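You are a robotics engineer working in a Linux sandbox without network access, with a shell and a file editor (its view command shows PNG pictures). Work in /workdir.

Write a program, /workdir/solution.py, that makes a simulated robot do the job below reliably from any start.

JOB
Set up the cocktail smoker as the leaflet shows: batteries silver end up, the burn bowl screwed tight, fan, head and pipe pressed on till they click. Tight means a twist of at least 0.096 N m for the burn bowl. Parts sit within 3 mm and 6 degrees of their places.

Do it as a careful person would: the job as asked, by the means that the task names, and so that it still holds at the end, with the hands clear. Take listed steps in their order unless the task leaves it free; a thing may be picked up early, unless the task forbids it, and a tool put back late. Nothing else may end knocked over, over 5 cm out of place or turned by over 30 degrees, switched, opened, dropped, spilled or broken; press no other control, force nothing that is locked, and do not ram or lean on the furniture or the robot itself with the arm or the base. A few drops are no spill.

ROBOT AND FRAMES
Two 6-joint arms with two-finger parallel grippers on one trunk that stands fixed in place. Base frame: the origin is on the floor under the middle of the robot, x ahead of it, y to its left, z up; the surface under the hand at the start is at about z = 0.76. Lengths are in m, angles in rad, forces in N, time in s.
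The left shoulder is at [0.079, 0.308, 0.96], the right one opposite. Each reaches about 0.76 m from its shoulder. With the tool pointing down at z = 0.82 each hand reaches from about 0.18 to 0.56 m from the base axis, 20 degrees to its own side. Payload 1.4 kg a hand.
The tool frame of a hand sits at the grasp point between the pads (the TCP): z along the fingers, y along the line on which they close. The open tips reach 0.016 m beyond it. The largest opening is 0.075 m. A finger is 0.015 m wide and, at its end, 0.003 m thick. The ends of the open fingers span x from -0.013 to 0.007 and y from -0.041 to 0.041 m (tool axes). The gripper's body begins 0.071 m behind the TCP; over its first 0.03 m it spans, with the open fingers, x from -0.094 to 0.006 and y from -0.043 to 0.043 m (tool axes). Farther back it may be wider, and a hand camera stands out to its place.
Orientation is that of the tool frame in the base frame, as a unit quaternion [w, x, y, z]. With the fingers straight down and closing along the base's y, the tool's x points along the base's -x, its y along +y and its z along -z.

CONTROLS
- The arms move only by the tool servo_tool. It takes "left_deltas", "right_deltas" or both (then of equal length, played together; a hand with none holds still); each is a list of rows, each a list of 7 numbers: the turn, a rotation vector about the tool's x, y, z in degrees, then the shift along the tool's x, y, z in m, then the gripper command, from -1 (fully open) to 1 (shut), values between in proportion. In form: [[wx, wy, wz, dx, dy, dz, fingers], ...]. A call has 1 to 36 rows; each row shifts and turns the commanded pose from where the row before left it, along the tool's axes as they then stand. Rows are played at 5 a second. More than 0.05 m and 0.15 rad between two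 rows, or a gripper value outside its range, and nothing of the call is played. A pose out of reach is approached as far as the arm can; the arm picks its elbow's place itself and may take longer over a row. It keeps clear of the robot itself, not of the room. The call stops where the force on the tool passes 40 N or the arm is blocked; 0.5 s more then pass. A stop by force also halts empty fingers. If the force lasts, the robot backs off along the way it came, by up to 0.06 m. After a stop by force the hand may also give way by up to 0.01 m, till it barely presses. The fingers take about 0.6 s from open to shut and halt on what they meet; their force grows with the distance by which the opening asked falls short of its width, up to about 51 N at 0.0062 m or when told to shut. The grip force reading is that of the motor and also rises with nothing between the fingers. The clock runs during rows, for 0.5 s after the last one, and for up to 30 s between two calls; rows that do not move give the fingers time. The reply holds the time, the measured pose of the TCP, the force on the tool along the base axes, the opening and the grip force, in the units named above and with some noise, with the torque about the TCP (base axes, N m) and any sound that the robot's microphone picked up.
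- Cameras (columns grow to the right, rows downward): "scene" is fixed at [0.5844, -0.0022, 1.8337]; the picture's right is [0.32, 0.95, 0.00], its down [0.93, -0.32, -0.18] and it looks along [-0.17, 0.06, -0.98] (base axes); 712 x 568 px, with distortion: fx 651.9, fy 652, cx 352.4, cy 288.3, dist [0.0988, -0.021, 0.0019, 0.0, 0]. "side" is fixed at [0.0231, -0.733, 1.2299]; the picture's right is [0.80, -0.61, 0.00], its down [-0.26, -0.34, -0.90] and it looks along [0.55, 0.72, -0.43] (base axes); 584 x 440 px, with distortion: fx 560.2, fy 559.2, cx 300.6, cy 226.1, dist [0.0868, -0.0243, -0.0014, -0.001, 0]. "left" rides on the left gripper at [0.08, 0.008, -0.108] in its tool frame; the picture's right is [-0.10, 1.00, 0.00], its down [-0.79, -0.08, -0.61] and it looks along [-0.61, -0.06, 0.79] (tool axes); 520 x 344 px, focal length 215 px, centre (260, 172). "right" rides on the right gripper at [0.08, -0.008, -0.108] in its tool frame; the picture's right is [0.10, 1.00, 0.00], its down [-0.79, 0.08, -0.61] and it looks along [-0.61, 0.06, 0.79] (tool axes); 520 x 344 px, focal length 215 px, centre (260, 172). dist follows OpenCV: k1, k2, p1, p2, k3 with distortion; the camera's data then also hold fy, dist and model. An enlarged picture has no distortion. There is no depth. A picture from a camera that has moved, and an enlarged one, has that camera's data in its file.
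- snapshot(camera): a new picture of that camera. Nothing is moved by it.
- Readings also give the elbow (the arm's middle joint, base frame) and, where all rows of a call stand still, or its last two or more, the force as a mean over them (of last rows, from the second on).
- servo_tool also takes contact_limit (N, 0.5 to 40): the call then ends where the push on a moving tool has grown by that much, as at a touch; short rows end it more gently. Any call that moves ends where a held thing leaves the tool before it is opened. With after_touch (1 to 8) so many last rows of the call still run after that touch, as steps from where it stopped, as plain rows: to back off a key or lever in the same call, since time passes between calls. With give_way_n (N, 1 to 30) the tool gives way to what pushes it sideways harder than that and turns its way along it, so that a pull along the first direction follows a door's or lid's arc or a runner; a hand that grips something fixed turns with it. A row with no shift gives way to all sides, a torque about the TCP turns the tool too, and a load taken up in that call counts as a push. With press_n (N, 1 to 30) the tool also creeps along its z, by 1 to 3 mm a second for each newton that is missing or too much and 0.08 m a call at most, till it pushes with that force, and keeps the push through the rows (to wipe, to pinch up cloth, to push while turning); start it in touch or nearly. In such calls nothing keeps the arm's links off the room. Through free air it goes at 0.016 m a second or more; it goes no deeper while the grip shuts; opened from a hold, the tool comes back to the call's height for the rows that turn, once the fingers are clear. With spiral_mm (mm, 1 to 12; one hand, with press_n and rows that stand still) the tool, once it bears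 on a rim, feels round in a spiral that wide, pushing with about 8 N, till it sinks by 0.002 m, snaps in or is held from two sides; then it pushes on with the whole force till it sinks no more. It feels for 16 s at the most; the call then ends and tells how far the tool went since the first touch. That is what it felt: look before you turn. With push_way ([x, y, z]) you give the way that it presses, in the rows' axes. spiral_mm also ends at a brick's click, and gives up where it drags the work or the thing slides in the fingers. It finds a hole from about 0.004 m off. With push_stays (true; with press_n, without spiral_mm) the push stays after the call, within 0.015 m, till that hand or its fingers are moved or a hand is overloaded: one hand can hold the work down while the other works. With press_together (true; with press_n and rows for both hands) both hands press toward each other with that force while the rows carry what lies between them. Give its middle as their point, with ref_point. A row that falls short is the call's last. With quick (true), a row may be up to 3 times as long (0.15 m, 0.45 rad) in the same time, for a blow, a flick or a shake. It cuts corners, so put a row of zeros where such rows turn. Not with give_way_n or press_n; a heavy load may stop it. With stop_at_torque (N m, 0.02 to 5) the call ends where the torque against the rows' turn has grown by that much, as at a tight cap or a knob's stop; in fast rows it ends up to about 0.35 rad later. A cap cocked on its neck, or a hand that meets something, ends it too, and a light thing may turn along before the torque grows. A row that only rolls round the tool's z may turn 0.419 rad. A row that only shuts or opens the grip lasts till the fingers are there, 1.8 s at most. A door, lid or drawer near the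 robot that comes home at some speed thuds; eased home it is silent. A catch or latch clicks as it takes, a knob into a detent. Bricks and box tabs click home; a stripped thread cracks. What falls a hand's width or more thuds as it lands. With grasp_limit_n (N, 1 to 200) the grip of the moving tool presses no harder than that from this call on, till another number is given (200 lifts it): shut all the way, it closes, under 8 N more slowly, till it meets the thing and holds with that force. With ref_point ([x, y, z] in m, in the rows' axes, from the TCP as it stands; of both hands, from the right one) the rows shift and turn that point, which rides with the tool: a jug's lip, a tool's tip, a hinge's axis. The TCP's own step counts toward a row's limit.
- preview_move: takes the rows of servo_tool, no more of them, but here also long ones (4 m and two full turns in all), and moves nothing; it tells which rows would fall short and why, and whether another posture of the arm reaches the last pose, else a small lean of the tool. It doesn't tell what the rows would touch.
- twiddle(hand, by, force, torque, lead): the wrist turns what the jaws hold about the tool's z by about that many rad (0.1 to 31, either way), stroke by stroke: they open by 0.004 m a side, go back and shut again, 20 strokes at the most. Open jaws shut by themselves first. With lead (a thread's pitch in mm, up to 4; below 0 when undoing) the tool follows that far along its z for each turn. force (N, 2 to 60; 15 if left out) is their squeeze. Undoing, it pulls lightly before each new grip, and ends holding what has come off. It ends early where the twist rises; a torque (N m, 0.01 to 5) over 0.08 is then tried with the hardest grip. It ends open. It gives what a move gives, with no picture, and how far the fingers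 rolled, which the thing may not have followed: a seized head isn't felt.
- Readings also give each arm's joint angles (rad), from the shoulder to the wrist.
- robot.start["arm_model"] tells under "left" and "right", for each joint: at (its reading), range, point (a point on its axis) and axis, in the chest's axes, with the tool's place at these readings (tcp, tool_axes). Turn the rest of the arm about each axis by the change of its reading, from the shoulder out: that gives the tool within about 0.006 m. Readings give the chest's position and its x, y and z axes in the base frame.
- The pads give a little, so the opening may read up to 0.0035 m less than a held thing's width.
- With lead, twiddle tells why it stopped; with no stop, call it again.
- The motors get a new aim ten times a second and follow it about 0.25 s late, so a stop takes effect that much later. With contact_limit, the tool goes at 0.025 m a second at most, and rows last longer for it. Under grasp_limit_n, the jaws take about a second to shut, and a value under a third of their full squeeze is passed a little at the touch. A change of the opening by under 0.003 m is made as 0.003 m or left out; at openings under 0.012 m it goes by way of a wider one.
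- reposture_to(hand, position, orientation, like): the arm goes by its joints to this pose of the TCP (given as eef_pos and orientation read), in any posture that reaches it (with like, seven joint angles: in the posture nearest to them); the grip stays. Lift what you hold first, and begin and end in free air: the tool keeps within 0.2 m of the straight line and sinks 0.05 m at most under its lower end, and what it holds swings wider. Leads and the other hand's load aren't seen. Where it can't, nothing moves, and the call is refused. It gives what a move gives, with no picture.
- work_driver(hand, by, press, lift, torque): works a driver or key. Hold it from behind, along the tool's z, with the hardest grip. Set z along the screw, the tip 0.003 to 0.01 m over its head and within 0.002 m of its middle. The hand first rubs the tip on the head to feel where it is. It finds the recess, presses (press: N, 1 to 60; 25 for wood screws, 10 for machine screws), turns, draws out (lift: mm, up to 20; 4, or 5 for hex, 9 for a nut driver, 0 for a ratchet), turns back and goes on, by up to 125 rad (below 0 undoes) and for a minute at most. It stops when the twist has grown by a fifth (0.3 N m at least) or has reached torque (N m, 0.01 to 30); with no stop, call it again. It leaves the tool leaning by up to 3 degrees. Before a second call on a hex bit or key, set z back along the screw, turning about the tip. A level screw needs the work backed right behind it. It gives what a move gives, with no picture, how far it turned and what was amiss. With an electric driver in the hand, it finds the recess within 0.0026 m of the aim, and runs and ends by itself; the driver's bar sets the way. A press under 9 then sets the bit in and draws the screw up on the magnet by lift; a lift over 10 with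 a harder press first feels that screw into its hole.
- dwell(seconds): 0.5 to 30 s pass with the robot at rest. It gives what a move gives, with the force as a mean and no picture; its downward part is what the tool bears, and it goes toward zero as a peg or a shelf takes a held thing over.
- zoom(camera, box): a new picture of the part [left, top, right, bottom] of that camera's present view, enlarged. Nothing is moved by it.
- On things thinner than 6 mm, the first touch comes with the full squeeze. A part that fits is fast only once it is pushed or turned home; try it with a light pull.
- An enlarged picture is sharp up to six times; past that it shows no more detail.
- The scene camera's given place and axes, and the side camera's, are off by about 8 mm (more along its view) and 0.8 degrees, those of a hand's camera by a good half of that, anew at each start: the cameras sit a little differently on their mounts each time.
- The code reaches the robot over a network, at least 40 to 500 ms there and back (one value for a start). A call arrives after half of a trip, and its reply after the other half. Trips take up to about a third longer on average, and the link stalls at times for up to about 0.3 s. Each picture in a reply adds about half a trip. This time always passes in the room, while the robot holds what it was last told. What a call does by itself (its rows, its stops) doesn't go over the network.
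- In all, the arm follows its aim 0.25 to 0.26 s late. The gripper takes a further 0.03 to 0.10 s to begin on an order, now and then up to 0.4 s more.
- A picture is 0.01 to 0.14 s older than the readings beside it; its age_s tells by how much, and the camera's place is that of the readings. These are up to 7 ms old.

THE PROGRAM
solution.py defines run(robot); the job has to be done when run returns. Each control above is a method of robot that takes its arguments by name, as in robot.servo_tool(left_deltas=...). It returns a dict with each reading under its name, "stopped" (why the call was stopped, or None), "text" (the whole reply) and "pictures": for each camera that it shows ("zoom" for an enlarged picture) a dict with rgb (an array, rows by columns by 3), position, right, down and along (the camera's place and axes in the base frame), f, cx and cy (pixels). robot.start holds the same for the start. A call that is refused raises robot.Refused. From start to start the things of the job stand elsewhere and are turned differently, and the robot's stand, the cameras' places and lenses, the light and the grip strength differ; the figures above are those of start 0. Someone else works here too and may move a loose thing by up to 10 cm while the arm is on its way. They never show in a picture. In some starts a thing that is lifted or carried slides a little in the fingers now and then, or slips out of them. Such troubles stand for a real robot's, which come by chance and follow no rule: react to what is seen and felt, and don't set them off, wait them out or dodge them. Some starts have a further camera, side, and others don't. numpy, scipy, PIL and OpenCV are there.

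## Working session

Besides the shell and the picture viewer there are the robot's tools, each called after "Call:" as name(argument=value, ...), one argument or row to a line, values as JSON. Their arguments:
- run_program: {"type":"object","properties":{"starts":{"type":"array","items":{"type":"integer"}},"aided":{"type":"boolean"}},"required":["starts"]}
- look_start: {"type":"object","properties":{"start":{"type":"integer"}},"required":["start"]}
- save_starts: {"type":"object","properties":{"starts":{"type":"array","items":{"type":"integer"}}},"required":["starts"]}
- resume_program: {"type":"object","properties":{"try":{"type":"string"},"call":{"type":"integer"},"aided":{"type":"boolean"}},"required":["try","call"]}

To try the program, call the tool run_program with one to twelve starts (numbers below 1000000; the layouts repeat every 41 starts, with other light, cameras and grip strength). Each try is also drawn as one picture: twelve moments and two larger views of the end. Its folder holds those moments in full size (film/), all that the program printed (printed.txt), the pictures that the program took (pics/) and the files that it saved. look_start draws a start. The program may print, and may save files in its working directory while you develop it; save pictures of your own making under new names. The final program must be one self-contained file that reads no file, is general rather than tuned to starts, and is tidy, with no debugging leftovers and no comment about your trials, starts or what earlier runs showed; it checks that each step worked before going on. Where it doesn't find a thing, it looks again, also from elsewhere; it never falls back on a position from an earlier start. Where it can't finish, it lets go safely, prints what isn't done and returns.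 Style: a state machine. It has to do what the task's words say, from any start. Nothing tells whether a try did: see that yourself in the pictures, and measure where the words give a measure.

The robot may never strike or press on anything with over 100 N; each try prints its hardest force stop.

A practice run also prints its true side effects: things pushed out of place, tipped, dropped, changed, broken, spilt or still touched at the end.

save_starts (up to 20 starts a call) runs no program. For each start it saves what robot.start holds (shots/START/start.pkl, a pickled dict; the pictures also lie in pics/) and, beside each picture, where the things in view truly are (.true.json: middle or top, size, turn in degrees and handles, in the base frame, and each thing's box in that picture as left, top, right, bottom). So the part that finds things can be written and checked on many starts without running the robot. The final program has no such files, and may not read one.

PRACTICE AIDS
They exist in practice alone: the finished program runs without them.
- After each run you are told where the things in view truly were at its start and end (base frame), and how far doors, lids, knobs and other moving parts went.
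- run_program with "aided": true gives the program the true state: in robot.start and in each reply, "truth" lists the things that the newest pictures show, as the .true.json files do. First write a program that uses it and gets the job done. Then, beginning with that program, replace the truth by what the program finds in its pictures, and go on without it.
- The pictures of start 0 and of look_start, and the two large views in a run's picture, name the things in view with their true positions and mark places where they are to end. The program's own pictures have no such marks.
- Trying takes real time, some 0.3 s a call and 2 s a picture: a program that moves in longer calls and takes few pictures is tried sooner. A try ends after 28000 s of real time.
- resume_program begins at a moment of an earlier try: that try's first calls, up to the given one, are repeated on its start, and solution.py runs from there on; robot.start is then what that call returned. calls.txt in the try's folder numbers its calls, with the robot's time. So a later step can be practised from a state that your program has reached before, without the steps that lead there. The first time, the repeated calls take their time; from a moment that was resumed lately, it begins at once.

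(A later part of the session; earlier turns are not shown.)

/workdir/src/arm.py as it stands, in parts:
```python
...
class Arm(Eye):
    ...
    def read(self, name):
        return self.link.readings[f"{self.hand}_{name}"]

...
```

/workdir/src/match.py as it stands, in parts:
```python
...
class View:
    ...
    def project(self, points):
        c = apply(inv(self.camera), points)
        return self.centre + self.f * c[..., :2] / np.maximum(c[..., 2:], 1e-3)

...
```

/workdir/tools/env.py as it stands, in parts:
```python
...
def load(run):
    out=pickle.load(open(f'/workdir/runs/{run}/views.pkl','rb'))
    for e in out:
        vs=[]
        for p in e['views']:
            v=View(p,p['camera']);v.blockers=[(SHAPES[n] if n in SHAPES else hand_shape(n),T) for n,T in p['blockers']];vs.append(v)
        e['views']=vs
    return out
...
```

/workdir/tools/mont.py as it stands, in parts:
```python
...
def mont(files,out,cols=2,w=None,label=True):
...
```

Call:
run_program(
  starts=[6,7,8],
)

```text
start 6: the program ran to its end; ended at 1549 s after 889 calls; force stops 0; side effects: pour bottles leaflet was pushed out of place; picture: runs/026_start6/film.png
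truly, at the start (base frame, m): battery middle [0.54, -0.213, 0.799], turned -104.0 degrees; battery middle [0.528, -0.263, 0.799], turned -104.0 degrees; oak pellet middle [0.515, -0.314, 0.789], turned -104.0 degrees; rocks glass middle [0.392, 0.179, 0.792], turned -124.0 degrees; ice ball middle [0.444, 0.276, 0.783], turned -106.0 degrees; smoke dome middle [0.573, 0.319, 0.825], turned -113.0 degrees; fan wheel middle [0.412, -0.068, 0.767], turned -80.0 degrees; smoker head middle [0.389, -0.259, 0.782], turned -88.0 degrees; burn bowl middle [0.35, -0.329, 0.773], turned -81.0 degrees; smoke pipe middle [0.644, -0.307, 0.815], turned 101.0 degrees; parts holder middle [0.528, -0.263, 0.774], turned -104.0 degrees; smoker board middle [0.539, 0.034, 0.806], turned -92.0 degrees; ice mould middle [0.444, 0.276, 0.765], turned -106.0 degrees; parts holder middle [0.644, -0.308, 0.791], turned -79.0 degrees
truly, at the end (base frame, m): battery middle [0.547, -0.029, 0.829], turned -72.0 degrees; battery middle [0.527, -0.028, 0.829], turned -88.0 degrees; oak pellet middle [0.537, -0.066, 0.89], turned -60.0 degrees; rocks glass middle [0.541, 0.096, 0.812], turned -127.0 degrees; ice ball middle [0.544, 0.096, 0.81], turned -119.0 degrees; smoke dome middle [0.541, 0.095, 0.845], turned -135.0 degrees; fan wheel middle [0.536, -0.06, 0.849], turned -110.0 degrees; smoker head middle [0.536, -0.048, 0.857], turned -92.0 degrees; burn bowl middle [0.536, -0.066, 0.876], turned 127.0 degrees; smoke pipe middle [0.74, -0.309, 0.765], turned -170.0 degrees; saucer middle [0.194, -0.804, 0.93], turned 178.0 degrees; shot glass middle [0.008, -0.807, 0.95], turned 178.0 degrees; ice mould middle [0.444, 0.276, 0.765], turned -106.0 degrees
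Not done: pipe

start 7: the program ran to its end; ended at 938 s after 728 calls; force stops 0; side effects: none; picture: runs/026_start7/film.png
truly, at the start (base frame, m): battery middle [0.525, -0.087, 0.799], turned -81.0 degrees; battery middle [0.533, -0.138, 0.799], turned -81.0 degrees; oak pellet middle [0.542, -0.189, 0.789], turned -81.0 degrees; rocks glass middle [0.37, 0.267, 0.792], turned -78.0 degrees; ice ball middle [0.366, 0.417, 0.783], turned -62.0 degrees; smoke dome middle [0.531, 0.406, 0.825], turned -94.0 degrees; fan wheel middle [0.387, 0.01, 0.767], turned -73.0 degrees; smoker head middle [0.459, -0.208, 0.782], turned -87.0 degrees; burn bowl middle [0.375, -0.238, 0.773], turned -67.0 degrees; smoke pipe middle [0.659, -0.206, 0.815], turned 110.0 degrees; smoker board middle [0.516, 0.121, 0.806], turned -84.0 degrees; saucer middle [0.289, -0.757, 0.93], turned -174.0 degrees; ice mould middle [0.366, 0.417, 0.765], turned -62.0 degrees; leaflet middle [0.676, 0.122, 0.905], turned -83.0 degrees; top left island unit drawer middle [0.043, -0.709, 0.783], slid to 0.0 (shut 0.0, open 0.475); hibiscus bottle middle [0.587, -0.603, 0.793], turned 9.0 degrees
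truly, at the end (base frame, m): battery middle [0.533, 0.059, 0.829], turned -63.0 degrees; battery middle [0.513, 0.057, 0.829], turned -51.0 degrees; oak pellet middle [0.527, 0.023, 0.891], turned -54.0 degrees; rocks glass middle [0.509, 0.182, 0.812], turned -90.0 degrees; ice ball middle [0.509, 0.182, 0.81], turned -96.0 degrees; smoke dome middle [0.509, 0.183, 0.845], turned -108.0 degrees; fan wheel middle [0.526, 0.027, 0.849], turned -33.0 degrees; smoker head middle [0.525, 0.039, 0.857], turned -84.0 degrees; burn bowl middle [0.527, 0.022, 0.877], turned 169.0 degrees; smoke pipe middle [0.516, 0.123, 0.904], turned -84.0 degrees; saucer middle [0.289, -0.757, 0.93], turned -174.0 degrees; ice mould middle [0.366, 0.417, 0.765], turned -62.0 degrees; shot glass middle [0.106, -0.786, 0.95], turned -174.0 degrees; top left island unit drawer middle [0.043, -0.709, 0.783], slid to 0.0 (shut 0.0, open 0.475)
truly, parts that move: top left island unit drawer slides from 0 (shut) to 475 (open) mm: 0 at the start, 0 to 0 on the way, 0 at the end
The smoker is set up.

start 8: the program ran to its end; ended at 911 s after 762 calls; force stops 0; side effects: none; picture: runs/026_start8/film.png
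truly, at the start (base frame, m): battery middle [0.531, -0.171, 0.799], turned -61.0 degrees; battery middle [0.556, -0.216, 0.799], turned -61.0 degrees; oak pellet middle [0.581, -0.262, 0.789], turned -61.0 degrees; rocks glass middle [0.427, 0.336, 0.792], turned -85.0 degrees; ice ball middle [0.534, 0.294, 0.783], turned -87.0 degrees; smoke dome middle [0.637, 0.387, 0.825], turned -82.0 degrees; fan wheel middle [0.384, -0.095, 0.767], turned -82.0 degrees; smoker head middle [0.424, -0.236, 0.782], turned -95.0 degrees; burn bowl middle [0.462, -0.314, 0.773], turned -90.0 degrees; smoke pipe middle [0.727, -0.227, 0.815], turned 70.0 degrees; saucer middle [0.27, -0.778, 0.93], turned -176.0 degrees; smoker board middle [0.524, 0.092, 0.806], turned -86.0 degrees; top left island unit drawer middle [0.025, -0.722, 0.783], slid to 0.0 (shut 0.0, open 0.475); hibiscus bottle middle [0.572, -0.634, 0.793], turned 7.0 degrees; ice mould middle [0.534, 0.294, 0.765], turned -87.0 degrees
truly, at the end (base frame, m): battery middle [0.537, 0.029, 0.829], turned -26.0 degrees; battery middle [0.517, 0.028, 0.829], turned -33.0 degrees; oak pellet middle [0.53, -0.007, 0.891], turned -35.0 degrees; rocks glass middle [0.519, 0.153, 0.812], turned -100.0 degrees; ice ball middle [0.521, 0.155, 0.81], turned -103.0 degrees; smoke dome middle [0.519, 0.153, 0.845], turned -98.0 degrees; fan wheel middle [0.529, -0.003, 0.849], turned -103.0 degrees; smoker head middle [0.529, 0.01, 0.857], turned -86.0 degrees; burn bowl middle [0.53, -0.008, 0.877], turned 127.0 degrees; smoke pipe middle [0.523, 0.094, 0.904], turned -86.0 degrees; saucer middle [0.27, -0.778, 0.93], turned -176.0 degrees; shot glass middle [0.086, -0.801, 0.95], turned -176.0 degrees; top left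 island unit drawer middle [0.025, -0.722, 0.783], slid to 0.0 (shut 0.0, open 0.475)
truly, parts that move: top left island unit drawer slides from 0 (shut) to 475 (open) mm: 0 at the start, 0 to 0 on the way, 0 at the end
The smoker is set up.
```

```bash
cd /workdir && python tools/sum.py 026_start6 026_start7 026_start8
```

```text
# 026_start6
  'first battery' t0 FIND@0 calibrate a@63 (right 4.7 (5 30) (38 30))  0.76 0.81 g c align x3 0.83/2(-0.1 0.6 40.3) i p r check 0.80/2(0.5 -0.3 -0.3)
  'second battery' t131 a@115 (right 5.2 (5 30) (18 30))  0.84 0.86 g c align x3 0.81/2(-0.0 0.5 40.5) i p r check 0.73/2(0.1 0.1 -0.4)
  'fan' t198 a@172 (right 3.9 (48 25) (18 25))  0.90 0.84 g c align x3 0.72/2(-0.2 0.7 17.0) i p !['heard: snap'] r check 0.77/2(-0.2 -0.0 -1.2)
  'head' t270 a@229 (right 4.5 (22 30) (17 30))  0.87 0.91 g c align x2 0.70/2(0.1 0.7 13.6) i p !['heard: snap'] r check 0.71/2(0.4 -0.3 -0.7)
  'bowl' t324 a@274 (right 2.6 (0 25) (28 25))  0.91 0.87 g c align x3 0.75/2(0.0 0.7 16.3) i thread 0.78/2(-0.1 0.2 2.6) sssssssss T T T r check 0.74/2(0.2 0.3 -1.0)
  'pellet' t529 a@377 (right 4.2 (-15 30) (28 30))  0.90 0.90 g c align x2 0.84/2(-0.3 0.3 21.3) i p r check 0.87/2(0.4 1.1 -0.8)
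  'glass' t580 a@421 (left 2.3 (-20 20) (-22 20))  0.84 0.87 g c align x2 0.62/2(0.2 -0.4 12.4) i r check 0.70/2(0.1 -0.7 -0.4)
  'ice' t624 a@461 (left 3.1 (-10 25) (-22 25))  0.95 0.93 g c align x3 0.81/2(-0.0 0.5 7.9) i r check 0.70/2(-0.2 2.2 -38.9)
  'dome' t674 a@509 (left 3.2 (0 30) (-22 30))  0.84 0.79 g c align x5 0.76/2(0.9 -0.4 11.6) i r check 0.74/2(0.9 -1.1 -0.3)
  'pipe' t740 a@574 (right 8.6 (-17 33) (-2 50)) (relay ([27.   -3.83 81.21]) (-60 50)) 0.73 0.85 g hand_over LOST@586 FIND@587 a@597   LOST@597 FIND@597 a@616   LOST@616 FIND@616 a@636   LOST@636 FIND@636 a@666   LOST@666 FIND@666 a@687 (right 82.8 (49 90) (-32 90))  0.25 LOST@689 FIND@689 a@719   LOST@719 FIND@719 a@740 (right 12.3 (88 30) (-2 50)) (relay ([27.   -3.83 81.21]) (-75 69)) 0.35 LOST@742 FIND@742 a@772   LOST@772 FIND@772 a@803   LOST@803 FIND@803 a@834   LOST@834 FIND@834 a@855 (right 12.9 (88 10) (-24 42)) (relay ([25.81 -2.61 81.1 ]) (-85 72)) 0.34 LOST@857 FIND@857 GIVE_UP@887 FINISH@887 B:
# 026_start7
  'first battery' t0 FIND@0 calibrate a@58 (right 5.8 (27 40) (44 40))  0.85 0.89 g c align x3 0.81/2(-0.2 -0.5 34.8) i p r check 0.68/2(0.4 0.0 -0.2)
  'second battery' t127 a@111 (right 5.6 (7 35) (33 35))  0.75 0.89 g c align x3 0.82/2(-0.2 0.4 41.6) i p r check 0.75/2(-0.2 0.3 -0.2)
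  'fan' t191 a@167 (left 4.4 (-57 30) (-17 30))  0.81 0.75 g c align x2 0.62/2(0.4 0.6 16.5) i p !['heard: snap'] r check 0.67/2(-0.2 0.5 -1.1)
  'head' t256 a@216 (right 5.4 (31 35) (34 35))  0.73 0.71 g c align unsettled x5 0.70/2(1.0 -1.0 10.9) i 0.67/2(0.3 -0.1 4.4) p r check 0.72/2(0.3 -0.2 0.7) POKE@300 !['heard: snap'] check 0.75/2(0.2 -0.2 -1.3)
  'bowl' t375 a@322 (right 3.7 (-22 35) (33 35))  0.91 0.85 g c align x4 0.72/2(-0.4 -0.6 15.9) i thread 0.77/2(0.2 0.7 2.0) sssssssss T T T r check 0.76/2(0.1 -0.5 -1.3)
  'pellet' t583 a@433 (right 4.6 (7 35) (33 35))  0.91 0.91 g c align x3 0.83/2(0.0 -0.2 21.7) i p r check 0.91/2(-0.7 0.4 -1.0)
  'glass' t636 a@484 (left 1.8 (-2 15) (-17 15))  0.86 0.88 g c align x3 0.68/2(0.3 -0.7 12.6) i r check 0.64/2(0.1 1.2 0.1)
  'ice' t692 a@535 (left 2.2 (18 15) (-16 15))  0.89 0.90 g c align x2 0.65/2(0.5 -0.8 4.0) i r check 0.69/2(-0.1 0.3 -38.9)
  'dome' t736 a@575 (left 2.5 (-2 25) (-17 25))  0.77 0.78 g c align MOVED[0.8 2.0 -0.0|-1.4 1.4 5.0] unsettled MOVED[-0.4 -1.7 -0.4|-0.3 -1.9 -4.2] x5 0.71/2(0.5 0.6 13.4) i r check 0.72/2(-0.2 -0.6 -0.2)
  'pipe' t802 a@641 (right 8.0 (-5 42) (4 40)) (relay ([27.   -3.21 81.83]) (-60 40)) 0.75 0.84 g hand_over !['left hand out of reach, approached as far as the arm can:  BACK_OFF@653 FIND@655 hand_over 0.86 0.88 c align x3 0.68/2(-0.0 0.1 23.0) i p !['heard: snap'] r check 0.78/2(-0.5 1.1 -4.1)
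   t926 FINISH@726 B:
# 026_start8
  'first battery' t0 FIND@0 calibrate a@63 (right 5.3 (8 35) (43 35))  0.77 0.84 g c align x2 0.78/2(-0.3 0.2 41.4) i p r check 0.70/2(0.3 0.5 -0.2)
  'second battery' t121 a@109 (right 5.6 (8 35) (33 35))  0.84 0.84 g c align unsettled x5 0.82/2(1.8 -0.4 40.4) i p r check 0.73/2(0.2 -0.3 -0.5)
  'fan' t206 a@188 (right 4.3 (45 30) (23 30))  0.89 0.83 g c align x4 0.66/2(0.2 0.2 16.6) i 0.67/2(-0.0 2.0 8.5) align x3 0.65/2(0.2 0.7 14.7) i p !['heard: snap'] r check 0.82/2(-0.1 -0.2 -1.2)
  'head' t288 a@281 (right 4.9 (15 35) (23 35))  0.89 0.85 g c align unsettled x5 0.70/2(-0.1 -0.1 10.3) i 0.67/2(0.2 0.3 4.1) p !['heard: snap'] r check 0.75/2(0.2 0.1 -0.5)
  'bowl' t362 a@361 (right 3.1 (-11 30) (33 30))  0.84 0.83 g c align x3 0.67/2(0.9 0.3 15.9) i thread 0.78/2(0.3 0.3 2.9) ssssssssss T s T T T r check 0.80/2(0.5 0.1 -0.8)
  'pellet' t586 a@476 (right 4.7 (8 35) (33 35))  0.93 0.94 g c align x4 0.83/2(-0.2 -0.3 19.5) i p r check 0.93/2(0.4 -0.5 -0.5)
  'glass' t644 a@536 (left 1.8 (-1 15) (-17 15))  0.88 0.88 g c align x2 0.69/2(-0.3 0.5 12.8) i r check 0.71/2(-0.0 -0.5 -0.4)
  'ice' t691 a@578 (left 2.2 (-1 15) (-17 15))  0.89 0.92 g c align x3 0.82/2(-0.8 1.2 8.8) i r check 0.68/2(-1.7 1.7 -39.4)
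  'dome' t734 a@625 (left 3.8 (-1 40) (-17 40))  0.87 0.83 g unsettled c align B:left/0.11/0.82 x4 0.75/2(0.4 -0.9 13.5) i r check 0.74/2(0.1 -0.7 -0.4)
  'pipe' t789 a@683 (right 12.4 (37 57) (3 40)) (relay ([27.   -3.21 81.83]) (-108 49)) 0.64 0.74 g hand_over 0.96 0.77 c align x4 0.67/2(-0.9 -0.2 22.4) i p !['heard: snap'] r check 0.75/2(-1.0 0.8 -0.8)
   t899 FINISH@760 B:
```

View /workdir/runs/026_start6/film.png

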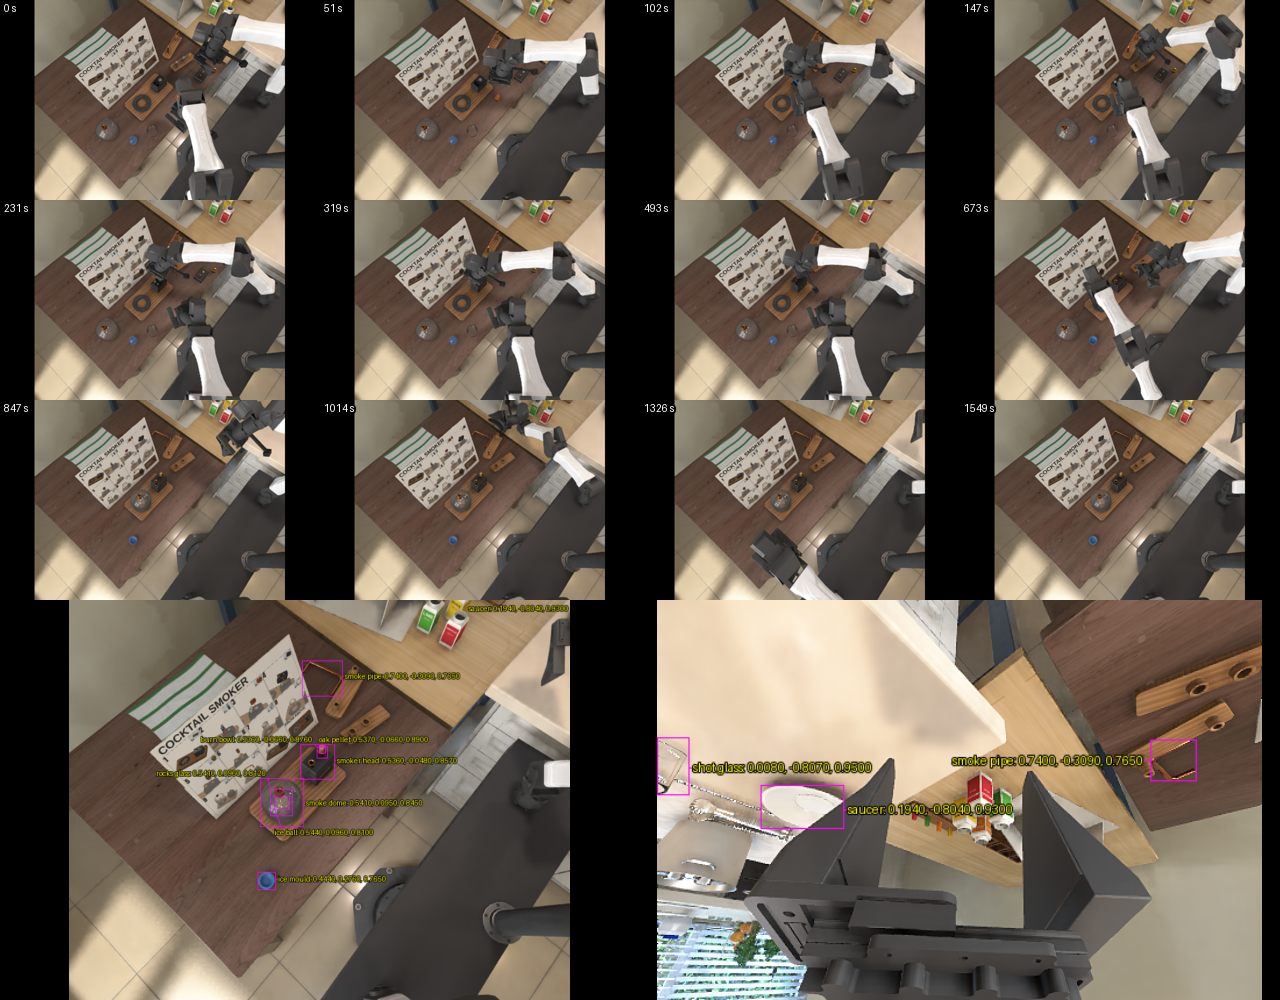

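```bash
cd /workdir && d=runs/026_start6; sed -n '/== approach \[.pipe/,$p' $d/log.txt | cut -c1-170 | head -90; grep -E "^(57[5-9]|58[0-9]) " $d/trace.txt | cut -c1-260
```

```text
== approach ['pipe'] t 740.5 real 1313 call 574
  plan ('right', '8.6', '(-17 33)', '(-2 50)') ('relay', array([27.  , -3.83, 81.21]), '(-60 50)')
  locate pipe 0.73 87 moved [2.2 -0.1 -0.5 deg | -2.9 8.6 -4.3 mm] 1
  locate pipe 0.85 81 moved [-0.8 -0.0 0.2 deg | 1.2 -3.6 -0.2 mm] 1
== grasp ['pipe'] t 753.0 real 1327 call 578
  settle True [ 0.72 -0.08 -0.07]
  grip (0, 60) 8.8 51.8
== hand_over ['pipe'] t 763.8 real 1340 call 584
== lost ['pipe'] t 771.2 real 1352 call 586
== find ['pipe'] t 773.0 real 1354 call 587
  spot Search(span=360, step=5, grain=2, least=0.55) 0.54 93 [ 728.12 -298.39  760.29] 12
  spot Search(span=360, step=5, grain=2, least=0.55) 0.58 104 [ 752.98 -317.55  760.24] 11
  spot Search(span=360, step=5, grain=2, least=0.55) 0.55 133 [ 746.36 -319.08  759.98] -170
== approach ['pipe'] t 777.1 real 1373 call 597
  plan None None
== lost ['pipe'] t 777.1 real 1374 call 597
== find ['pipe'] t 777.1 real 1374 call 597
  spot Search(span=360, step=5, grain=2, least=0.55) 0.49 107 [460.61  23.07 759.98] 85
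  spot Search(span=360, step=5, grain=2, least=0.55) 0.47 144 [ 719.96 -300.44  759.95] -81
  spot Search(span=360, step=5, grain=2, least=0.55) 0.55 133 [ 746.36 -319.09  760.09] -170
  spot Search(span=360, step=5, grain=2, least=0.55) 0.52 115 [ 757.72 -431.86  759.6 ] -4
  spot Search(span=360, step=5, grain=2, least=0.55) 0.54 152 [ 734.44 -313.31  759.01] 10
  spot Search(span=360, step=5, grain=2, least=0.55) 0.62 139 [ 732.23 -313.55  759.28] -170
== approach ['pipe'] t 800.6 real 1450 call 616
  plan None None
== lost ['pipe'] t 800.6 real 1452 call 616
== find ['pipe'] t 800.6 real 1452 call 616
  spot Search(span=360, step=5, grain=2, least=0.55) 0.52 108 [461.06  28.84 759.98] 85
  spot Search(span=360, step=5, grain=2, least=0.55) 0.51 107 [ 745.04 -313.21  760.39] 10
  spot Search(span=360, step=5, grain=2, least=0.55) 0.50 107 [ 733.62 -315.79  759.99] -169
  spot Search(span=360, step=5, grain=2, least=0.55) 0.50 99 [ 760.68 -429.48  759.24] -5
  spot Search(span=360, step=5, grain=2, least=0.55) 0.51 150 [ 733.66 -311.57  758.76] 10
  spot Search(span=360, step=5, grain=2, least=0.55) 0.58 140 [ 735.85 -311.66  757.81] -170
== approach ['pipe'] t 846.5 real 1543 call 636
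  plan None None
== lost ['pipe'] t 846.5 real 1545 call 636
== find ['pipe'] t 846.5 real 1545 call 636
  spot Search(span=360, step=5, grain=2, least=0.55) 0.51 104 [461.16  31.12 760.07] -95
  spot Search(span=360, step=5, grain=2, least=0.55) 0.45 141 [ 718.99 -294.8   760.01] -81
  spot Search(span=360, step=5, grain=2, least=0.55) 0.44 117 [ 719.21 -295.18  759.93] 99
  spot Search(span=360, step=5, grain=2, least=0.55) 0.52 116 [ 748.82 -431.13  760.01] -3
  spot Search(span=360, step=5, grain=2, least=0.55) 0.40 172 [495.53  85.19 779.8 ] -92
  spot Search(span=360, step=5, grain=2, least=0.55) 0.51 172 [496.33  81.98 778.39] 88
  spot Search(span=360, step=5, grain=2, least=0.55) 0.49 138 [515.07  43.02 778.35] -42
  spot Search(span=360, step=5, grain=2, least=0.55) 0.80 46 [ 726.67 -287.32  759.  ] 9
  spot Search(span=360, step=5, grain=2, least=0.55) 0.87 46 [ 725.67 -286.96  759.37] -171
== approach ['pipe'] t 927.4 real 1704 call 666
  plan None None
== lost ['pipe'] t 927.4 real 1705 call 666
== find ['pipe'] t 927.4 real 1705 call 666
  spot Search(span=360, step=5, grain=2, least=0.55) 0.53 104 [461.65  39.2  760.36] -95
  spot Search(span=360, step=5, grain=2, least=0.55) 0.48 141 [ 718.82 -294.77  760.16] -81
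  spot Search(span=360, step=5, grain=2, least=0.55) 0.47 117 [ 719.18 -295.24  759.84] 99
  spot Search(span=360, step=5, grain=2, least=0.55) 0.62 104 [ 747.39 -420.55  760.08] -11
  spot Search(span=360, step=5, grain=2, least=0.55) 0.49 106 [ 703.06 -293.66  759.36] -81
  spot Search(span=360, step=5, grain=2, least=0.55) 0.48 172 [497.1   83.92 778.58] 88
== approach ['pipe'] t 976.7 real 1799 call 687
  plan ('right', '82.8', '(49 90)', '(-32 90)') None
  locate pipe 0.25 132 moved [0.1 -2.4 -13.0 deg | 17.5 2.8 0.2 mm] 1
== lost ['pipe'] t 1013.7 real 1833 call 689
== find ['pipe'] t 1013.7 real 1833 call 689
  spot Search(span=360, step=5, grain=2, least=0.55) 0.49 107 [460.77  25.33 760.1 ] -95
  spot Search(span=360, step=5, grain=2, least=0.55) 0.44 141 [ 718.82 -294.75  759.99] -81
  spot Search(span=360, step=5, grain=2, least=0.55) 0.41 121 [566.72 -41.33 778.67] -92
  spot Search(span=360, step=5, grain=2, least=0.55) 0.48 108 [ 776.83 -433.2   758.97] -5
  spot Search(span=360, step=5, grain=2, least=0.55) 0.49 105 [ 703.11 -293.74  759.22] -82
  spot Search(span=360, step=5, grain=2, least=0.55) 0.50 172 [497.1   82.89 778.78] 88
  spot Search(span=360, step=5, grain=2, least=0.55) 0.54 134 [518.79  41.3  779.06] -43
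  spot Search(span=360, step=5, grain=2, least=0.55) 0.87 44 [ 693.78 -269.38  757.71] -80
  spot Search(span=360, step=5, grain=2, least=0.55) 0.89 45 [ 726.5  -282.93  759.55] -169
== approach ['pipe'] t 1068.7 real 1978 call 719
  plan None None
== lost ['pipe'] t 1068.7 real 1979 call 719
== find ['pipe'] t 1068.7 real 1979 call 719
  spot Search(span=360, step=5, grain=2, least=0.55) 0.49 104 [461.53  36.6  760.2 ] 85
  spot Search(span=360, step=5, grain=2, least=0.55) 0.44 109 [ 705.22 -291.36  759.95] -79
  spot Search(span=360, step=5, grain=2, least=0.55) 0.46 69 [ 741.97 -296.93  759.71] -80
  spot Search(span=360, step=5, grain=2, least=0.55) 0.52 118 [ 762.35 -432.1   757.34] -3
  spot Search(span=360, step=5, grain=2, least=0.55) 0.57 171 [491.42 -54.21 779.53] -92
  spot Search(span=360, step=5, grain=2, least=0.55) 0.49 172 [496.67  82.42 778.9 ] 88
== approach ['pipe'] t 1118.4 real 2077 call 740
  plan ('right', '12.3', '(88 30)', '(-2 50)') ('relay', array([27.  , -3.83, 81.21]), '(-75 69)')
  locate pipe 0.35 45 moved [4.4 176.9 1.5 deg | -14.5 13.3 72.1 mm] 1
== lost ['pipe'] t 1154.5 real 2102 call 742
== find ['pipe'] t 1154.5 real 2102 call 742
  spot Search(span=360, step=5, grain=2, least=0.55) 0.53 104 [461.72  39.72 760.29] -95
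  spot Search(span=360, step=5, grain=2, least=0.55) 0.52 106 [ 704.57 -288.25  760.14] -78
  spot Search(span=360, step=5, grain=2, least=0.55) 0.43 73 [ 742.56 -295.36  759.73] -87
  spot Search(span=360, step=5, grain=2, least=0.55) 0.50 113 [ 765.12 -432.39  758.58] -4
  spot Search(span=360, step=5, grain=2, least=0.55) 0.48 127 [ 705.21 -294.76  759.13] -78
575 approach right 20 part  lag [-7. -0. 10. -4. -3.  7.] way [-1  1 -1  1  1  1] sag [-3. -3.  1. -2.  1.  2.] F [-4.2, 1.3, 0.6] M [-0.02, -0.03, 0.03] w 28.2
577 approach right 5 part  lag [ -1.   6.  27. -26.  -9.   6.] way [ 1  1  1 -1 -1  1] sag [-3. -3.  1. -2.  1.  2.] F [-0.5, -0.1, 1.3] M [0.01, 0.02, 0.01] w 28.2
579 grasp right 6 part  lag [  1.  14.  -4. -18.  -4.   3.] way [ 1  1 -1 -1 -1  1] sag [-3. -3.  1. -2.  1.  2.] F [-3.5, -0.1, 0.2] M [-0.02, 0.01, 0.03] w 28.2
580 grasp right 6 part  lag [ -0.   9.  23. -19. -12.   3.] way [ 1  1  1 -1 -1  1] sag [-3. -3.  1. -2.  1.  2.] F [-0.3, 0.2, 1.8] M [-0.01, 0.04, 0.02] w 28.2
581 grasp right 6 part  lag [ -0.   6.  20. -16. -11.   5.] way [ 1  1  1 -1 -1  1] sag [-4. -4.  7. -9. -3.  0.] F [-0.1, -0.6, 0.1] M [-0.03, -0.01, 0.03] w 28.2
582 grasp right 5 part  lag [ -0.   6.   9. -15.  -9.   4.] way [ 1  1 -1 -1 -1  1] sag [ -5.  -6.  10. -10.  -4.   0.] F [-2.7, 0.5, -0.4] M [-0.02, -0.02, 0.02] w 28.2
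583 grasp right 3 part  lag [ -1.   4.  14. -20.  -9.   1.] way [ 1  1 -1 -1 -1  1] sag [ -5.  -6.  10. -10.  -4.   0.] F [-2.2, 0.4, 0.3] M [0.04, 0.06, 0.01] w 8.8
584 grasp right 7 part [-0.3 -1.4 -167.2 deg | 348.4 107.9 -69.7 mm] lag [ -1. -30.   4. -12. -11.   5.] way [ 1 -1 -1  1 -1  1] sag [ -5.  -6.  10. -10.  -4.   0.] F [-0.7, -0.1, -1.8] M [-0.02, -0.05, -0.03] w 8.8
585 hand_over left 21 part  lag [ -4. -13.  21.  -5.  -1.   2.] way [-1 -1  1  1 -1 -1] sag [-2. -1.  4. -5.  3.  0.] F [0.8, 2.3, 0.7] M [-0.02, 0.01, -0.06] w 74.8
587 lost right 6 part  lag [ -2.  10. -15.  13.   0.   0.] way [ 0  1 -1  1  0  0] sag [ -5.  -6.  10. -10.  -4.   0.] F [-1.9, 0.1, -0.6] M [-0.02, -0.02, 0.03] w 0.0
588 find right 17 part  lag [ 9. -6.  4. 11.  2.  5.] way [-1 -1  1  1 -1 -1] sag [ -5.  -6.  10. -10.  -4.   0.] F [1.7, -0.9, 0.1] M [-0.02, 0.0, 0.0] w 0.0
```

```bash
cd /workdir && d=runs/026_start7; sed -n '/== approach \[.pipe/,/== align/p' $d/log.txt | cut -c1-330 | head -40; grep -E "^(64[5-9]|65[0-9]) " $d/trace.txt | cut -c1-260;  sed -n '/== align \[.head/,/== approach/p' $d/log.txt | cut -c1-170
```

```text
== approach ['pipe'] t 801.8 real 1459 call 641
  plan ('right', '8.0', '(-5 42)', '(4 40)') ('relay', array([27.  , -3.21, 81.83]), '(-60 40)')
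  locate pipe 0.75 98 moved [2.6 -0.8 0.8 deg | -4.4 10.9 -6.2 mm] 1
  locate pipe 0.84 93 moved [-0.5 -0.6 -0.2 deg | 0.1 -3.0 -0.8 mm] 1
== grasp ['pipe'] t 814.4 real 1475 call 645
  settle True [ 1.6  -0.05  1.92]
  grip (0, 60) 8.8 50.9
== hand_over ['pipe'] t 827.0 real 1489 call 652
   !! left None ['left hand out of reach, approached as far as the arm can: row 16 (row 16: joint 4 at its end (1 is at the shoulder); short by 0.006 m and 0.017 rad)']
== back_off ['pipe'] t 830.9 real 1496 call 653
== find ['pipe'] t 834.7 real 1501 call 655
== hand_over ['pipe'] t 842.7 real 1520 call 666
  locate pipe 0.86 127 moved [3.7 -1.1 -2.1 deg | 10.0 3.8 2.1 mm] 1
  locate pipe 0.88 111 moved [-0.3 0.2 0.4 deg | 1.6 1.4 -2.1 mm] 1
  settle True [-1.08 -0.73 -2.87]
  grip (0, 60) 9.4 51.0
  grip (23.9,) 23.8 0.1
== carry ['pipe'] t 874.6 real 1569 call 679
== align ['pipe'] t 887.1 real 1593 call 681
646 grasp right 6 part  lag [  1.  22. -20.  -8.   0.  -3.] way [ 1  1 -1 -1  1  1] sag [ -3.   6. -14.   3.  -4.  -7.] F [-2.7, 0.3, 0.2] M [-0.01, 0.02, 0.04] w 28.1
647 grasp right 6 part  lag [  1.  23. -18.  -2.  -4.  -2.] way [ 1  1  1 -1  1  1] sag [ -3.   6. -14.   3.  -4.  -7.] F [-1.7, 0.6, -0.2] M [-0.02, 0.0, 0.02] w 28.1
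648 grasp right 6 part  lag [  3.  24. -15.  -0.  -1.  -2.] way [ 1  1  1 -1  1  1] sag [ -3.   8. -23.   2.  -9.  -7.] F [0.0, 0.3, 0.2] M [0.01, 0.03, 0.06] w 28.1
649 grasp right 6 part  lag [  2.  23. -13.   3.  -2.  -1.] way [ 1  1  1 -1  1  1] sag [ -3.   9. -22.   3.  -8.  -6.] F [-0.7, -0.2, 0.4] M [-0.01, -0.03, 0.01] w 28.1
650 grasp right 5 part  lag [  3.  21. -20.   3.  -0.   1.] way [ 1  1 -1  1  1  1] sag [ -3.   9. -21.   5.  -8.  -6.] F [-2.1, -0.4, -0.4] M [-0.01, 0.01, 0.01] w 28.1
651 grasp right 3 part  lag [  2.  17. -11.  -5.  -4.   1.] way [ 1  1 -1  1  1  1] sag [ -3.   9. -21.   5.  -8.  -6.] F [-2.7, -0.5, -0.2] M [0.01, -0.05, -0.04] w 8.8
652 grasp right 8 part [-0.1 -1.5 -165.1 deg | 352.1 103.9 -71.9 mm] lag [  3. -18. -18.  -3.  -3.  -2.] way [ 1 -1 -1  1  1  1] sag [ -3.   9. -21.   5.  -8.  -6.] F [-0.1, 0.1, -0.9] M [-0.04, -0.03, 0.0] w 8.8
653 hand_over left 19 part  lag [-132. -113.  108.   36.  -13.  -20.] way [0 0 0 0 0 0] sag [  5.   7.   5. -18. -10.  -7.] F [1.3, 0.6, 1.1] M [0.02, -0.02, 0.05] w 75.0
654 back_off left 6 part  lag [ -3.  -9. -10.  66.   7.   6.] way [ 0 -1 -1  1  0  0] sag [  5.   7.   5. -18. -10.  -7.] F [0.1, 0.3, -1.7] M [0.01, -0.01, 0.01] w 75.0
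655 back_off right 7 part [0.3 -1.0 -165.2 deg | 353.7 75.1 -36.5 mm] lag [ -5. -12.  -8.   2. -16.  -7.] way [-1 -1  1  1 -1 -1] sag [ -3.  -1. -14.  -5.  -8.  -6.] F [3.1, 0.8, -1.0] M [-0.03, -0.07, 0.02] w 8.8
656 find right 28 part [21.2 -47.7 -137.2 deg | 528.2 -440.0 158.4 mm] lag [ -8.   3.  10.  -7. -10. -14.] way [-1 -1  1  1 -1 -1] sag [ -3.  -1. -14.  -5.  -8.  -6.] F [1.5, 0.9, 0.4] M [-0.03, -0.04, -0.05] w 8.8
657 find left 5 part  lag [ -8. -13.   9.  26.   5.   4.] way [-1 -1  1  1  1  1] sag [  5.   7.   5. -18. -10.  -7.] F [1.5, 0.6, 0.1] M [-0.01, 0.0, 0.05] w 75.0
== align ['head'] t 289.7 real 477 call 228
  set board [533.09  97.41 759.86] -86.8
  locate head 0.66 240 moved [-0.8 0.1 1.7 deg | -1.7 -1.4 0.3 mm] goal [-1.4 -0.2 2.8 deg | -1.0 -4.1 25.2 mm] 2
  settle True [-0.51 -1.88 -0.33]
  locate head 0.68 253 moved [-0.1 -0.0 -0.0 deg | 1.4 0.7 -0.7 mm] goal [-0.2 -0.2 -0.1 deg | 3.2 0.1 12.0 mm] 2
  settle True [-0.26 -0.49  0.6 ]
  locate head 0.67 253 moved [0.1 0.1 0.2 deg | 0.6 0.4 0.1 mm] goal [0.1 -0.0 0.1 deg | 1.1 0.1 13.7 mm] 2
  settle False [-2.77 -0.54 -5.05]
  locate head 0.67 259 moved [0.0 -0.1 -0.6 deg | -3.6 -1.3 -1.1 mm] goal [-0.3 -0.1 -0.8 deg | -1.0 -1.8 23.4 mm] 2
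  settle True [-0.79 -0.54 -3.27]
  locate head 0.70 254 moved [-0.0 0.2 0.8 deg | 0.6 -0.2 1.2 mm] goal [-0.5 -0.1 0.8 deg | 1.0 -1.0 10.9 mm] 2
  settle True [-0.02  0.23  1.58]
== insert ['head'] t 324.6 real 573 call 272
    play [-0.1 0.0 0.0 deg | -0.0 -0.4 3.6 mm] F [-0.11  0.66  4.54] M [-0.1, 0.01, -0.07] w 16.8
  locate head 0.67 239 moved [0.1 0.2 0.2 deg | 0.3 0.3 0.9 mm] goal [0.0 0.2 0.3 deg | 0.3 -0.1 4.4 mm] 2
== press ['head'] t 327.4 real 587 call 281
    play [-0.2 -0.0 0.2 deg | -0.0 -0.7 3.0 mm] F [-0.66  0.31  4.12] M [-0.04, 0.01, -0.02] w 16.8
    play [-0.3 0.0 0.3 deg | -0.1 -1.1 0.2 mm] F [-3.17 -1.08  7.42] M [-0.1, -0.13, -0.09] w 16.8
    play [-0.2 0.1 0.3 deg | -1.0 -0.6 -2.9 mm] F [-1.81  0.46 12.34] M [-0.26, -0.08, -0.11] w 16.8
    play [-0.2 -0.1 0.4 deg | -0.9 -1.0 -6.1 mm] F [-3.78 -1.21 16.17] M [-0.11, -0.23, -0.12] w 16.8
    play [-0.4 -0.1 0.5 deg | -0.8 -2.1 -8.1 mm] F [-4.51 -1.9  20.38] M [-0.16, -0.28, -0.12] w 16.8
    play [-0.9 -0.6 0.5 deg | 1.0 -4.3 -13.8 mm] F [-4.88 -2.02 24.36] M [-0.14, -0.3, -0.14] w 16.8
    play [0.8 0.6 0.2 deg | -1.5 2.1 -1.6 mm] F [-6.7 -2.1  4.3] M [-0.16, -0.08, -0.13] w 16.8
    play [0.6 0.4 0.1 deg | -0.8 1.9 0.2 mm] F [-0.9 -0.2 -0.6] M [-0.1, -0.02, -0.04] w 16.8
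== release ['head'] t 343.8 real 623 call 289
  grip (26,) 25.8 0.1
== check ['head'] t 347.0 real 627 call 291
  grip (75.0,) 75.0 0.0
  locate head 0.72 305 moved [-1.9 -1.5 0.5 deg | 0.3 -0.2 0.7 mm] goal [-1.9 -1.5 0.5 deg | 0.3 -0.2 0.7 mm] 2
== poke ['head'] t 348.6 real 633 call 300
  set board [533.29  97.5  761.28] -86.8
  settle True [ 1.59 -1.44  1.91]
   !! right None ['heard: snap']
== check ['head'] t 373.8 real 670 call 313
  grip (75.0,) 75.0 0.0
  locate head 0.75 284 moved [-0.1 0.3 0.3 deg | 0.2 -0.2 -1.3 mm] goal [-0.1 0.3 0.3 deg | 0.2 -0.2 -1.3 mm] 2
== approach ['bowl'] t 375.4 real 676 call 322
```

```bash
cd /workdir && cat src/kin.py; cat tmp/t6.py | head -40; cat > tmp/t8.py <<'EOF'
exec(open('/workdir/tools/env.py').read())
es=[e for e in load('026_start6') if e['tag'].startswith('overview')]
print([e['tag'] for e in es])
ims=[np.uint8(e['views'][0].rgb) for e in es]
print(ims[1].shape,ims[3].shape)
v=es[1]['views'][0];p=v.project(np.array([.7,-.3,.77])).astype(int);print(p)
a=ims[1][p[1]-250:p[1]+250,max(p[0]-300,0):p[0]+300]
mont([a,cv2.resize(ims[3][::-1,::-1],None,fx=.6,fy=.6,interpolation=cv2.INTER_AREA)],'tmp/a.png',2)
EOF
python tmp/t8.py
```

```text
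# ---------------------------------------------------------------- kinematics

FLIP = np.diag([-1.0, 1.0, -1.0])
UPPER, FORE, FORE_BEND = 0.264, np.hypot(0.245, 0.06), np.arctan2(0.06, 0.245)
WRIST, HAND = 0.074, np.array([0.044, 0.0, 0.1663])
Q_MIN = np.array([-2.583, -1.536, FORE_BEND, -1.536, 0.035, -2.059])
Q_MAX = np.array([3.019, 2.059, 3.054, 1.536, 3.107, 2.059])


def shoulder(hand):
    return np.array([0.06, 0.3 * SIDE[hand], 0.96])


def bearing(hand, point):
    d = point - shoulder(hand)
    return np.arctan2(d[1], d[0])


def chain(hand, q):
    """Tool pose, and the point and axis of each joint, at joint angles q."""
    s = SIDE[hand]
    R1 = rz(-s * q[0])
    p2 = shoulder(hand) + R1 @ [0.02, 0, 0]
    R2 = R1 @ ry(q[1])
    p3 = p2 + R2 @ [0, 0, UPPER]
    R3 = R2 @ ry(q[2] - np.pi / 2)
    p4 = p3 + R3 @ [0.245, 0, 0.06]
    R4 = R3 @ ry(q[3] - np.pi / 2)
    p5 = p4 + R4 @ [0, 0, -WRIST]
    R5 = R4 @ rx(s * (q[4] - np.pi / 2))
    R = R5 @ rz(s * q[5]) @ FLIP
    points = np.array([shoulder(hand), p2, p3, p4, p5, p5])
    axes = np.array([-s * UP, R1[:, 1], R1[:, 1], R1[:, 1], s * R4[:, 0], s * R5[:, 2]])
    return pose(R, p5 + R @ HAND), points, axes


def fk(hand, q):
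    return chain(hand, q)[0]


def jacobian(hand, q):
    T, points, axes = chain(hand, q)
    return np.vstack([np.cross(axes, T[:3, 3] - points).T, axes.T])


def ik(hand, T):
    """Elbow-up joint angles for a tool pose, or for an array of them; out of reach the elbow is left straight."""
    s, R = SIDE[hand], T[..., :3, :3]
    x, y, z = (T[..., :3, 3] - R @ HAND - shoulder(hand)).T
    swing, M = np.arctan2(y, x), (R @ FLIP).T
    ahead, aside = np.cos(swing) * M[:, 0] + np.sin(swing) * M[:, 1], np.cos(swing) * M[:, 1] - np.sin(swing) * M[:, 0]
    pitch, roll = np.arctan2(ahead[2], M[2, 2]), np.arctan2(aside[0], aside[1])
    lean = -np.arcsin(np.clip(aside[2], -1, 1))
    r, z = np.hypot(x, y) - 0.02 + WRIST * np.sin(pitch), z + WRIST * np.cos(pitch)
    bend = np.arccos(np.clip((r * r + z * z - UPPER ** 2 - FORE ** 2) / (2 * UPPER * FORE), -1, 1))
    q2 = np.arctan2(r, z) - np.arctan2(FORE * np.sin(bend), UPPER + FORE * np.cos(bend))
    q3 = bend + FORE_BEND
    return np.array([-s * swing, q2, q3, pitch + np.pi - q2 - q3, np.pi / 2 + s * lean, s * roll]).T


def tool_axes(heading, tilt):
    """Fingers down, leaning forward by tilt in the direction heading, closing level across it."""
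    return rz(heading) @ ry(-tilt) @ FLIP
exec(open('/workdir/tools/env.py').read())
class Rb:
    def __init__(s,k): s.start=pickle.load(open(f'/workdir/shots/{k}/start.pkl','rb'))
def ht(T): return '(%.0f %.0f)'%(np.degrees(np.arctan2(T[1,2],T[0,2])),np.degrees(np.arccos(-T[2,2])))
def mkjob(k):
    j=Job(Rb(k));t=[]
    for c in ('scene','side','left','right'):
        f=f'/workdir/shots/{k}/pics/000_{c}.true.json'
        if os.path.exists(f):
            x=json.load(open(f));x=x if isinstance(x,list) else x['things']
            for n,T in true_poses(x).items(): j.places.setdefault(n,T)
    j.places['leaflet']=j.places['board']
    for a in j.arms.values():
        spot=np.array([0.18,0.44*SIDE[a.hand],1.08]);T=pose(tool_axes(bearing(a.hand,spot),.3),spot)
        put(j,a,T)
    return j
def put(j,a,T):
    x,y,z,w=Rotation.from_matrix(T[:3,:3]).as_quat();j.link.readings[a.hand+'_orientation']=[w,x,y,z];j.link.readings[a.hand+'_eef_pos']=T[:3,3]
if __name__=='__main__':
  for k in range(12):
    j=mkjob(k);out=[];t0=time.time()
    while j.todo:
        if j.name in j.places and (len(sys.argv)<2 or j.name in sys.argv[1:]):
            pl=Planner(j.room,j.name,j.goal,[]).best()
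            out.append(j.name[:4]+(' %s %.0f %s%s'%(pl.arm.hand[0],pl.cost,ht(pl.pick),ht(pl.put)) if pl.arm else ' NONE'))
            if pl.taker: out.append('\n    relay give %s take %s %s %s'%(ht(pl.meeting@inv(j.places['pipe'])@pl.pick),ht(pl.meeting@pl.grip),pl.grip[:3,3]*1e3,(inv(j.places['pipe'])@pl.pick)[:3,3]*1e3)+str(pl.meeting[:3,2]))
        j.places[j.name]=j.goal;j.todo.pop(0)
    print(k,'%.0fs'%(time.time()-t0),' | '.join(out))
['overview scene', 'overview scene', 'overview scene', 'overview right', 'overview scene', 'overview right', 'overview scene', 'overview right', 'overview left', 'overview scene', 'overview right', 'overview scene', 'overview right', 'overview left', 'overview scene', 'overview right', 'overview scene', 'overview right', 'overview left', 'overview scene', 'overview right', 'overview left', 'overview scene', 'overview right', 'overview left', 'overview scene', 'overview right', 'overview scene', 'overview right', 'overview left']
(1658, 2075, 3) (984, 1487, 3)
[1078  355]
```

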